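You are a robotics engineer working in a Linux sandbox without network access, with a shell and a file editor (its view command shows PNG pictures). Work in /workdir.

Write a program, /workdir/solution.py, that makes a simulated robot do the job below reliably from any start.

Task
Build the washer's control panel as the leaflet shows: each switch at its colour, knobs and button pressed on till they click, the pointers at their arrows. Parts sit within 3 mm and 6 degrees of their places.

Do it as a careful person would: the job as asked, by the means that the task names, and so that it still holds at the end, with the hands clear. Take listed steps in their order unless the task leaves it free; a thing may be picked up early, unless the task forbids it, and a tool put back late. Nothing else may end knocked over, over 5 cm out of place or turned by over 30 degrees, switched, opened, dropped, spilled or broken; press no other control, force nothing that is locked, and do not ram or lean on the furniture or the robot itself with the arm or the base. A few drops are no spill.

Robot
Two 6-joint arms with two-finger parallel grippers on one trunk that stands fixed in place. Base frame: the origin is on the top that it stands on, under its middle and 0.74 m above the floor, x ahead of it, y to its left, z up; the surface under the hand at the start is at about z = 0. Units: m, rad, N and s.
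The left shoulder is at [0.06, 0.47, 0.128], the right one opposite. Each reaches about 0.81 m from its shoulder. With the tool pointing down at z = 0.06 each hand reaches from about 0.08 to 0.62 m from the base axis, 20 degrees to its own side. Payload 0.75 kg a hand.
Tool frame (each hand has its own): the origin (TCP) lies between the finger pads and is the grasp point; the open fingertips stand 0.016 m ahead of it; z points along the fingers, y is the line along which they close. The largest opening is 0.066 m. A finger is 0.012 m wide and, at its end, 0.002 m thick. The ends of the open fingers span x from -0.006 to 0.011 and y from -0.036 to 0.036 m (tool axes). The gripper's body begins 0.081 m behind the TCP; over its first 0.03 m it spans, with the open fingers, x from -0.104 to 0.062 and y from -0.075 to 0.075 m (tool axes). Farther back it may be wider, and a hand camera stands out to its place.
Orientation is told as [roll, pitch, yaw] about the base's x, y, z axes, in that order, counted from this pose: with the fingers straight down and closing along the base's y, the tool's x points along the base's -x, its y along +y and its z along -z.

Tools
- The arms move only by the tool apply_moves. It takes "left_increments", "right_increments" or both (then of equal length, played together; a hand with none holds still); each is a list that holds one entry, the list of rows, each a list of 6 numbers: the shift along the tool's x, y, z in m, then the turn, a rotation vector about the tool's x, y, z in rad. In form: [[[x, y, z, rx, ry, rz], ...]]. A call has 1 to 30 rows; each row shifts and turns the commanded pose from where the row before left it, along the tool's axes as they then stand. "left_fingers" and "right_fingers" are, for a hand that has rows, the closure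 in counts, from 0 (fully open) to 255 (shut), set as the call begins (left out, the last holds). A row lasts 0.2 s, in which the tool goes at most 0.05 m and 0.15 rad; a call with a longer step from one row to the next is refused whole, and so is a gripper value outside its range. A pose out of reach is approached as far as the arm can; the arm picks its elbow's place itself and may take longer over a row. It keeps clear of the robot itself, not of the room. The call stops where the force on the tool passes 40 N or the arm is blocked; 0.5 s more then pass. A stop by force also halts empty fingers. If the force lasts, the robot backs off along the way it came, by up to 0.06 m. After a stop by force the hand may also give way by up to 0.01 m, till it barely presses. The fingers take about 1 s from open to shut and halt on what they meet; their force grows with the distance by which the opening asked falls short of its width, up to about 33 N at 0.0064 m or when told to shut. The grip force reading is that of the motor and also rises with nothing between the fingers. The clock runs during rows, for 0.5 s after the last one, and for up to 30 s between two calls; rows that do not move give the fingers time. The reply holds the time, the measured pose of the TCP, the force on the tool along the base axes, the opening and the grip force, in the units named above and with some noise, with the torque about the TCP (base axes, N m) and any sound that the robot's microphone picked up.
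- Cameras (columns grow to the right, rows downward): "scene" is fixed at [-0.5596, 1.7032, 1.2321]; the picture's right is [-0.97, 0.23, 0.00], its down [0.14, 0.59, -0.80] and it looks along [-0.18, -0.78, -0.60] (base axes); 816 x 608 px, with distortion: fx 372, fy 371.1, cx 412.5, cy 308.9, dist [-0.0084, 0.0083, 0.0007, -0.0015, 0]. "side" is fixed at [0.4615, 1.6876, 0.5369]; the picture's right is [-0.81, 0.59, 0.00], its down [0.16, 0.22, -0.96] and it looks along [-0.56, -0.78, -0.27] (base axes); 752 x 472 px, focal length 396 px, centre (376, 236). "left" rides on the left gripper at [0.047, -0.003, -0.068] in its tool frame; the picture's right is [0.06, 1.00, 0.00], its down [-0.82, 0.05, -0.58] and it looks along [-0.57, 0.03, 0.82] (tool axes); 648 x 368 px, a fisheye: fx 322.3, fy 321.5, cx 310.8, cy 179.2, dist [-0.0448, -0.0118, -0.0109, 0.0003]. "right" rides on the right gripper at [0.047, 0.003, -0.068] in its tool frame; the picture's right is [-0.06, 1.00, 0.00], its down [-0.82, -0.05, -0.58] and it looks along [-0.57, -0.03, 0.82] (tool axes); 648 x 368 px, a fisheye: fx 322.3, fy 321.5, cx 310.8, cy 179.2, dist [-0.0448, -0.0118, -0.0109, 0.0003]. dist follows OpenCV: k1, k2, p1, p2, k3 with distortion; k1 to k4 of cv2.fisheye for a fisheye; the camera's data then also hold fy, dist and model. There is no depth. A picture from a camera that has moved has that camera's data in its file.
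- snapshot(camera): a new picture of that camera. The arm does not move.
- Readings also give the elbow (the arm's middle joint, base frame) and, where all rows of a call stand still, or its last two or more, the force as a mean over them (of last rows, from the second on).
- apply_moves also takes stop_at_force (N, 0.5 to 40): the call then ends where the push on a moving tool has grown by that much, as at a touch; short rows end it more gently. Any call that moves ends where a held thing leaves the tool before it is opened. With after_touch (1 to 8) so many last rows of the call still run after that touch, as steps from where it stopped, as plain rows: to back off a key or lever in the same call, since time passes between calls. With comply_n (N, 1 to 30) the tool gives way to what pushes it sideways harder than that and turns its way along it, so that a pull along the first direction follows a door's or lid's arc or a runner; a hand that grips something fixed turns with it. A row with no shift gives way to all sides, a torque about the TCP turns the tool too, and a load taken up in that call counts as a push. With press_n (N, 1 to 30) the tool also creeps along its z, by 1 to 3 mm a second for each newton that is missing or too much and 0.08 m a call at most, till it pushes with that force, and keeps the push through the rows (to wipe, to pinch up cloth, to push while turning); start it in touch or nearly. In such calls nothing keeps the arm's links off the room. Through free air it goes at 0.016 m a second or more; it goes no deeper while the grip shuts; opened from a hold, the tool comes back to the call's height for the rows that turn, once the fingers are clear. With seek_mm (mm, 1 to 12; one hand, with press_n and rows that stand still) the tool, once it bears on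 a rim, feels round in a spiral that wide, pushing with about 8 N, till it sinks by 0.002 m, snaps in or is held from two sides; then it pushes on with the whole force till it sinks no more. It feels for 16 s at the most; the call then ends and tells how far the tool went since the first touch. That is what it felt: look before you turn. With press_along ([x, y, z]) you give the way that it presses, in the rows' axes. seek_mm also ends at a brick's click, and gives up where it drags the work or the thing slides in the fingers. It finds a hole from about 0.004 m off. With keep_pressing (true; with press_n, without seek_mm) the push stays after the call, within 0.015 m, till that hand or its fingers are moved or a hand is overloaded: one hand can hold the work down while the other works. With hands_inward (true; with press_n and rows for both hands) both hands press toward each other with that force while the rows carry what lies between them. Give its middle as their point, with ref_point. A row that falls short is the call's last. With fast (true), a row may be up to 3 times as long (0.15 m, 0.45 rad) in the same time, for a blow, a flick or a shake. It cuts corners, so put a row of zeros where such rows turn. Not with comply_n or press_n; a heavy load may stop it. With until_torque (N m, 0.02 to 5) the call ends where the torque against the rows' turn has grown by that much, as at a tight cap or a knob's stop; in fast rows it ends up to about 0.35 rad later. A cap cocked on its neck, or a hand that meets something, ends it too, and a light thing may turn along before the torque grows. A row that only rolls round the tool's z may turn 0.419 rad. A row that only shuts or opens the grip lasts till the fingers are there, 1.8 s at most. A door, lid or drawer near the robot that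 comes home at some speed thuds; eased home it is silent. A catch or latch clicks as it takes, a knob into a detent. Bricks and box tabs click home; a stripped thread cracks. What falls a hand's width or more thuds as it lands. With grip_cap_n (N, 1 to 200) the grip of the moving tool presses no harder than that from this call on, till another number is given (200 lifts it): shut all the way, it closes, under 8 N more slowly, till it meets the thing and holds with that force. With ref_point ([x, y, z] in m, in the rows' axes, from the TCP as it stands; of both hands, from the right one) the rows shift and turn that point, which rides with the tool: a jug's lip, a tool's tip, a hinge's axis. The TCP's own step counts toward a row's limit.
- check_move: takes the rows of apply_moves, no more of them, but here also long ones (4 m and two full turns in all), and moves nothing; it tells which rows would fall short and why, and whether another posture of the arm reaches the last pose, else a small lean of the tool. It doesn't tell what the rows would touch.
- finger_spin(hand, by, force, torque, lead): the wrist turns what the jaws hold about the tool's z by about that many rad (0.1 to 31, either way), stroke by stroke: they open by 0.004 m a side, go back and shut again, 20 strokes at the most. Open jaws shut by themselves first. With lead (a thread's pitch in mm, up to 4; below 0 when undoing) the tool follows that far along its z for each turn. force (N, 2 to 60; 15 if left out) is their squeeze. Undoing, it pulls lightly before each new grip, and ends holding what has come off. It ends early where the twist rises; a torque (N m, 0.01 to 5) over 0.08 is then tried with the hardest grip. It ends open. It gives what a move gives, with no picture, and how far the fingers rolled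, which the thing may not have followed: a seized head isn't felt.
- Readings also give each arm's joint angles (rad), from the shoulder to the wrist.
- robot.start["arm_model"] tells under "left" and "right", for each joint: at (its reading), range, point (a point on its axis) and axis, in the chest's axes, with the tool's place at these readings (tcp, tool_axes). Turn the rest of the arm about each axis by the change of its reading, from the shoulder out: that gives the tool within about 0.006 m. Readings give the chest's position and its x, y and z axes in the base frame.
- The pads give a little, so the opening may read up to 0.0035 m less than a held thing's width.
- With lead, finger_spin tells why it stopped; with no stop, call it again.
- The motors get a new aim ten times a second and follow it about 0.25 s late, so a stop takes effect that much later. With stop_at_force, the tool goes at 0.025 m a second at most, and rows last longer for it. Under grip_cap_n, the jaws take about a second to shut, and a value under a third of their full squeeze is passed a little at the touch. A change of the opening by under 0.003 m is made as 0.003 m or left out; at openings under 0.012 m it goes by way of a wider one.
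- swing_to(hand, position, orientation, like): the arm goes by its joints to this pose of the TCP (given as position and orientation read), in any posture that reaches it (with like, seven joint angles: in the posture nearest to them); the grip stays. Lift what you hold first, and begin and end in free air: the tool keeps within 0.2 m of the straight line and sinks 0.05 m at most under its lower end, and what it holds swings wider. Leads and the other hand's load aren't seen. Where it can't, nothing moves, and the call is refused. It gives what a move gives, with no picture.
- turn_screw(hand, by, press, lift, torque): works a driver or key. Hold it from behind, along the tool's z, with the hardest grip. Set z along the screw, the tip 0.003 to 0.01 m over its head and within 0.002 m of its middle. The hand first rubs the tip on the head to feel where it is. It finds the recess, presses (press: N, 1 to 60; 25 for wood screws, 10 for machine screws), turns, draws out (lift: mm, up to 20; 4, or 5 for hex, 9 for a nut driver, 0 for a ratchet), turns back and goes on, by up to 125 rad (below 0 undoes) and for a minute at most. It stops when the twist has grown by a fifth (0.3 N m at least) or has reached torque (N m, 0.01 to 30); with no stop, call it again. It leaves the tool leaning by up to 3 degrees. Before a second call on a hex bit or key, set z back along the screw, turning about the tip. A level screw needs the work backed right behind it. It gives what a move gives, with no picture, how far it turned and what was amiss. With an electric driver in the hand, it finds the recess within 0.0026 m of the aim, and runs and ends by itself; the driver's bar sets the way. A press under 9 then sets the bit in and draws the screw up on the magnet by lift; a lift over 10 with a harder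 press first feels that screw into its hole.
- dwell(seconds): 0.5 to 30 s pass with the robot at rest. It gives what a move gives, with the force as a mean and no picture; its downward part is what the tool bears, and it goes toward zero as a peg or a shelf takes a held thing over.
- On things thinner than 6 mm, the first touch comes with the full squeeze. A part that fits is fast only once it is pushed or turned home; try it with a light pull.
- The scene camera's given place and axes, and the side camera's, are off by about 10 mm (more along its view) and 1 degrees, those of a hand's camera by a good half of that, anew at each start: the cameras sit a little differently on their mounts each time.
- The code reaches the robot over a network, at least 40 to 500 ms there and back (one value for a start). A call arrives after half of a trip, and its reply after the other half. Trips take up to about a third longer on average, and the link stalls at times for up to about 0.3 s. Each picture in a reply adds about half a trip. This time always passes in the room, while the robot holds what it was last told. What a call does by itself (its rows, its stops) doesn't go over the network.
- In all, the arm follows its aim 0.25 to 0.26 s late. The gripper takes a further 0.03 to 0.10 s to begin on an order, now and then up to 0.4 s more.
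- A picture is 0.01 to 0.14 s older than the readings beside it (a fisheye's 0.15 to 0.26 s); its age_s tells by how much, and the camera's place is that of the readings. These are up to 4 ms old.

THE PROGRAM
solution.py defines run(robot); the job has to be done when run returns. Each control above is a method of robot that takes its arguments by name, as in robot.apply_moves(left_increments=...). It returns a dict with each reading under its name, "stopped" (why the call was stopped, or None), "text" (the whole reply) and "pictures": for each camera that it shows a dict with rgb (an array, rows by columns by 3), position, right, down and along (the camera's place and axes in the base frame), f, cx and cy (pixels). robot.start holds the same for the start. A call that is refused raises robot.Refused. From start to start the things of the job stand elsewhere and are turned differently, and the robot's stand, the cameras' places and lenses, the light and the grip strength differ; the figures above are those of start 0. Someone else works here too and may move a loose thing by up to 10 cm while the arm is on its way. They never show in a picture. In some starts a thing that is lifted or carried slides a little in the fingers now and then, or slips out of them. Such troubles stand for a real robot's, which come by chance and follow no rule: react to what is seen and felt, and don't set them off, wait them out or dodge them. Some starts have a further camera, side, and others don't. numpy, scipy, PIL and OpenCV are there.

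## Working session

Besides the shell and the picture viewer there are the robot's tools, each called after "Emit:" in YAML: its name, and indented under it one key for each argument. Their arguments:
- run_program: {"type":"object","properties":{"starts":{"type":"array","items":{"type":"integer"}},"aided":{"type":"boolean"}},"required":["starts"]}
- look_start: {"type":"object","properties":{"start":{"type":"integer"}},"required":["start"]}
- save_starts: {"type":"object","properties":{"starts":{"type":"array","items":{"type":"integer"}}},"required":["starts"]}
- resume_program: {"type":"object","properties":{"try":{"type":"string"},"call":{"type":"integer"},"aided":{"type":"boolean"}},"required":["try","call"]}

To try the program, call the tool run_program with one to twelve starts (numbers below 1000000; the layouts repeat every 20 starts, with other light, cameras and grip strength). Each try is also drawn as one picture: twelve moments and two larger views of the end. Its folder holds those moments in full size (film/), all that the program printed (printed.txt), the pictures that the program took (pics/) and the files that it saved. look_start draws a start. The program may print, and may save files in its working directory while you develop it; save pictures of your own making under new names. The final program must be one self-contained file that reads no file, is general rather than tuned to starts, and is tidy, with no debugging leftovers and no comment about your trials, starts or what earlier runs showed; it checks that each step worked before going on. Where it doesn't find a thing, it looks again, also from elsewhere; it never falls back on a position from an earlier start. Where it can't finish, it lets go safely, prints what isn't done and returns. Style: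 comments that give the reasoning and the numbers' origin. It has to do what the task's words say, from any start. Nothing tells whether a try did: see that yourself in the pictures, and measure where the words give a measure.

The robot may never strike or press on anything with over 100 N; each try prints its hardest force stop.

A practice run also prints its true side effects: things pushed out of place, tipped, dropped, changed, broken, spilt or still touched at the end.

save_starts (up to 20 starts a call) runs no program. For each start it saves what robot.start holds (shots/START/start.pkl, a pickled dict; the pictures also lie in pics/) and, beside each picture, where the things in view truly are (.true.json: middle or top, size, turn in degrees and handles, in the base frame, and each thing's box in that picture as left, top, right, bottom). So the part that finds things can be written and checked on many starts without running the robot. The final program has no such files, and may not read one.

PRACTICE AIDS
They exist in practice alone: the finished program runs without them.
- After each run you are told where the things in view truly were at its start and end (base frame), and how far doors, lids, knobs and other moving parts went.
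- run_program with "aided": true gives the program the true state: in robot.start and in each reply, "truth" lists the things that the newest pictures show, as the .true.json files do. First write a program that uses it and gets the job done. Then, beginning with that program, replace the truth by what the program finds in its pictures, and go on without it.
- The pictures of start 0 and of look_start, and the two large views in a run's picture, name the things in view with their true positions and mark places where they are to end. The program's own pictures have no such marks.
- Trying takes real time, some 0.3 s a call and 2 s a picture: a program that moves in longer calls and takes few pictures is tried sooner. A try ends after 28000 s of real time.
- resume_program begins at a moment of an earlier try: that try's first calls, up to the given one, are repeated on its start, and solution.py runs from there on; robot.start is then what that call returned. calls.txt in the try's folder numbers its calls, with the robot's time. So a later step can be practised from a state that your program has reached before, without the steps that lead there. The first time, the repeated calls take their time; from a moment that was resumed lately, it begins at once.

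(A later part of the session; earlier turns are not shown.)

View /workdir/v/a.png

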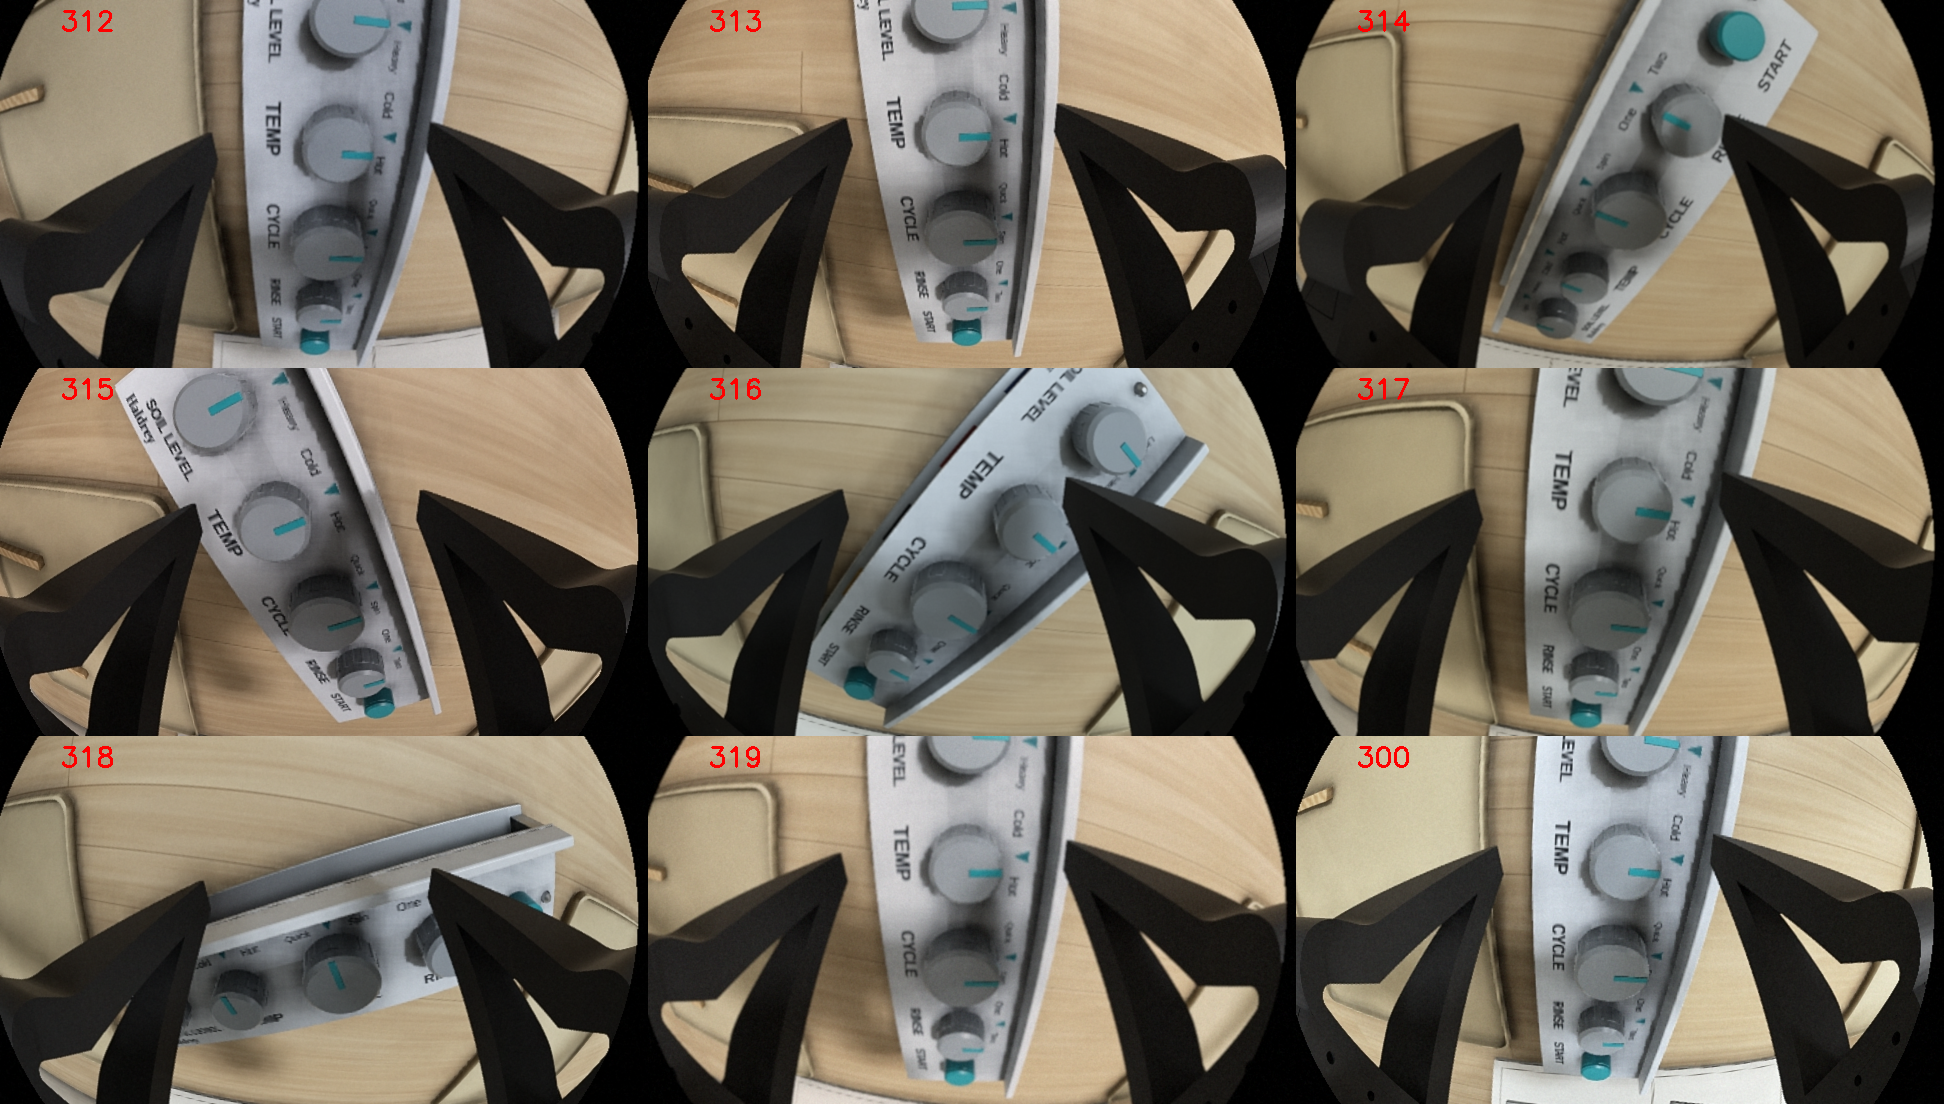

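```bash
cd /workdir; cmp solution.py runs/019_start311/solution.py && cmp solution.py runs/018_start312/solution.py && echo same file; head -c 900 runs/019_start311/calls.txt; echo; cat runs/01[89]_start*/printed.txt | sort | uniq -c; grep -c "snap\b" runs/01[89]_start*/calls.txt | head -3; cat runs/01[89]_start*/calls.txt | grep -io "thud\|heard[^,;]*\|stopped[^,;]*" | sort | uniq -c
cat > /tmp/ends.py <<'E'
import numpy as np
# chassis; 5 switches; fascia; 4 knobs; button  (x y yaw in mm, deg; all heights were 29/45/48/46)
D={312:"319 -18 -2;219 -10 -2;271 -12 -2;327 -13 -2;382 -15 -1;427 -16 -2;318 -18 -2;382 -20 -2;219 -15 -2;327 -18 -1;271 -17 -1;427 -21",
313:"250 6 12;151 -9 12;202 2 12;257 12 12;311 24 11;355 33 11;250 6 12;152 -14 12;203 -3 11;258 8 12;312 19 11;356 28",
314:"259 65 165;355 34 165;305 47 165;250 62 165;197 76 166;153 88 165;259 65 165;198 80 166;306 52 165;252 66 166;356 39 166;155 92",
315:"250 2 34;165 -50 34;208 -20 34;254 11 35;300 42 34;337 68 35;251 3 34;168 -54 34;302 38 35;257 6 34;211 -25 35;340 64",
316:"237 -23 -28;151 29 -28;197 4 -28;246 -22 -28;295 -48 -28;335 -69 -28;237 -23 -28;149 24 -28;194 0 -28;244 -27 -28;293 -53 -28;333 -73",
317:"252 -9 1;152 -5 1;204 -4 1;260 -3 1;315 -3 0;360 -3 1;253 -8 1;315 -8 0;205 -9 0;261 -8 0;153 -10 1;360 -8",
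318:"248 32 119;293 -57 119;268 -12 119;239 37 119;213 84 119;191 124 119;248 33 119;272 -9 119;297 -55 120;244 39 120;217 87 121;195 127",
319:"243 31 10;144 18 10;195 28 10;250 37 10;305 47 10;349 55 10;243 31 10;305 42 9;145 13 10;251 32 10;196 23 12;350 50",
300:"315 -15 -2;216 -6 -3;268 -8 -2;324 -10 -2;379 -12 -2;423 -14 -1;316 -14 -2;378 -17 -2;216 -11 -3;324 -15 -2;268 -13 -3;423 -19",
301:"349 41 167;446 14 167;396 25 168;340 37 168;287 49 168;243 60 167;350 41 167;288 54 169;447 19 167;341 42 169;397 30 168;244 65",
302:"260 4 42;182 -59 42;221 -24 42;262 13 41;303 49 41;337 79 42;260 4 42;185 -63 42;307 45 41;265 9 42;224 -28 41;340 76",
303:"234 -4 20;138 -33 20;187 -15 20;240 3 19;292 21 20;334 37 20;234 -4 20;293 16 21;140 -37 20;241 -2 19;189 -20 20;336 32",
304:"243 12 18;146 -14 18;196 2 18;249 19 18;301 35 18;344 50 18;243 12 18;148 -19 17;198 -3 18;251 14 19;303 31 19;346 45",
305:"264 26 163;358 -8 163;309 8 163;255 24 163;202 40 163;159 53 163;264 27 163;204 45 163;310 13 163;256 28 164;360 -3 163;161 58",
306:"226 -12 -136;302 54 -136;265 18 -136;224 -21 -136;185 -59 -136;152 -90 -136;226 -12 -136;299 58 -136;261 22 -136;221 -17 -136;181 -55 -136;149 -86",
307:"258 7 -166;356 25 -166;306 13 -166;251 0 -166;198 -13 -166;154 -23 -166;257 7 -166;197 -8 -166;355 30 -166;250 5 -166;305 18 -166;153 -18",
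308:"287 -14 177;386 -25 177;335 -21 177;279 -18 177;224 -15 177;179 -12 177;287 -13 177;335 -16 177;387 -20 177;279 -13 177;224 -10 177;179 -7",
309:"290 -13 5;190 -16 5;242 -12 5;298 -7 5;353 -2 5;397 2 5;291 -12 5;353 -7 5;191 -21 5;298 -12 5;242 -17 4;398 -3",
310:"243 4 21;148 -26 21;196 -8 21;248 11 21;300 31 21;342 48 21;243 5 21;198 -13 21;149 -31 21;250 7 21;301 26 21;344 43",
311:"272 -19 8;173 -28 8;224 -21 9;280 -13 8;334 -5 8;379 2 8;272 -19 8;225 -26 9;174 -33 8;281 -18 7;335 -10 8;380 -3"}
S=[-100,-48,8,63,108]; worst=[]
for k,v in D.items():
    R=[np.array(r.split(),float) for r in v.split(';')]; c=R[0]; a=np.radians(c[2]); M=np.array([[np.cos(a),np.sin(a)],[-np.sin(a),np.cos(a)]])
    L=[M@(r[:2]-c[:2]) for r in R[1:]]
    want=[(x,5.2) for x in S]+[(0,0)]+[(min((-100,-48,63),key=lambda x:abs(x-L[i][0])) if i!=8 else 8,0) for i in range(6,10)]+[(108,0)]
    assert len(set(want[6:]))==5
    worst.append((max(np.linalg.norm(l-w) for l,w in zip(L,want)),max(abs(r[2]-c[2]) for r in R[1:-1])))
print(np.round(np.max(worst,axis=0),1))
E
python3 /tmp/ends.py
```

```text
same file
1 3.2 s apply_moves
2 6.5 s apply_moves
3 6.8 s snapshot
4 8.7 s apply_moves
5 9.0 s snapshot
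6 11.8 s apply_moves
7 12.1 s snapshot
8 14.6 s apply_moves
9 14.9 s snapshot
10 18.4 s apply_moves
11 21.6 s apply_moves
12 21.9 s snapshot
13 25.9 s apply_moves
14 27.5 s apply_moves
15 27.8 s snapshot
16 30.2 s apply_moves
17 35.0 s apply_moves
18 36.5 s apply_moves
19 36.9 s snapshot
20 40.1 s apply_moves
21 46.7 s apply_moves
22 48.3 s apply_moves
23 48.6 s snapshot
24 51.7 s apply_moves
25 58.6 s apply_moves
26 61.2 s apply_moves
27 62.8 s apply_moves
28 63.1 s snapshot
29 66.4 s apply_moves
30 71.4 s apply_moves
31 71.7 s snapshot
32 75.8 s apply_moves
33 77.6 s apply_moves
34 79.4 s apply_moves
35 79.7 s snapshot
36 81.6 s apply_moves
37 81.9 s snapshot
38 84.6 s apply_moves
39 84.9 s snapshot
40 87.7 s apply_moves
41 88.0 s snapshot
42 92.0 s apply_moves
43 94.4 s apply_moves
44 97.6 s 
     20 The panel is built.
runs/018_start300/calls.txt:0
runs/018_start301/calls.txt:0
runs/018_start312/calls.txt:0
[1.7 2. ]
```

```bash
cd /workdir && cmp solution.py old/final_018.py && echo identical && python3 -m py_compile solution.py && python3 lint.py; wc -l solution.py; grep -nE "open\(|pickle|truth|imwrite|np\.load|np\.save" solution.py | head; ls; ls -d */ | head -50
```

```text
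identical
unused def run
unused arg width grasp
unused arg width grasp
unused arg guesses floor
unused arg width grasp
undefined set() lines 2006
2006 solution.py
__pycache__
a1.py
a2.py
a3.py
a4.py
a5.py
a6.py
a7.py
a8.py
a9.py
b1.py
b10.py
b2.py
b3.py
b4.py
b5.py
b6.py
b7.py
b8.py
b9.py
build.py
c1.pkl
c10.py
c11.py
c12.py
c13.py
c14.py
c2.py
c3.pkl
c3.py
c4.py
c5.py
c6.py
c7.py
c8.py
c9.pkl
c9.py
cal.py
dev.py
ed.py
exp
fa1.py
fake.py
geo.py
h1.py
h2.py
h3.py
lay.py
ld.py
lib.py
lint.py
mont.py
old
pics
plot.py
runs
rv.py
shots
sim.py
solution.py
src
st.py
start0
t1.py
t2.py
t3.py
v
__pycache__/
exp/
old/
pics/
runs/
shots/
src/
start0/
v/
```

```bash
cd /workdir && find . -name printed.txt -newer old/final_018.py 2>/dev/null | sort | while read f; do echo "$f: $(cat $f | tr '\n' '|')"; done
```

```text
./runs/018_start300/printed.txt: The panel is built.|
./runs/018_start301/printed.txt: The panel is built.|
./runs/018_start312/printed.txt: The panel is built.|
./runs/018_start313/printed.txt: The panel is built.|
./runs/018_start314/printed.txt: The panel is built.|
./runs/018_start315/printed.txt: The panel is built.|
./runs/018_start316/printed.txt: The panel is built.|
./runs/018_start317/printed.txt: The panel is built.|
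./runs/018_start318/printed.txt: The panel is built.|
./runs/018_start319/printed.txt: The panel is built.|
./runs/019_start302/printed.txt: The panel is built.|
./runs/019_start303/printed.txt: The panel is built.|
./runs/019_start304/printed.txt: The panel is built.|
./runs/019_start305/printed.txt: The panel is built.|
./runs/019_start306/printed.txt: The panel is built.|
./runs/019_start307/printed.txt: The panel is built.|
./runs/019_start308/printed.txt: The panel is built.|
./runs/019_start309/printed.txt: The panel is built.|
./runs/019_start310/printed.txt: The panel is built.|
./runs/019_start311/printed.txt: The panel is built.|
```

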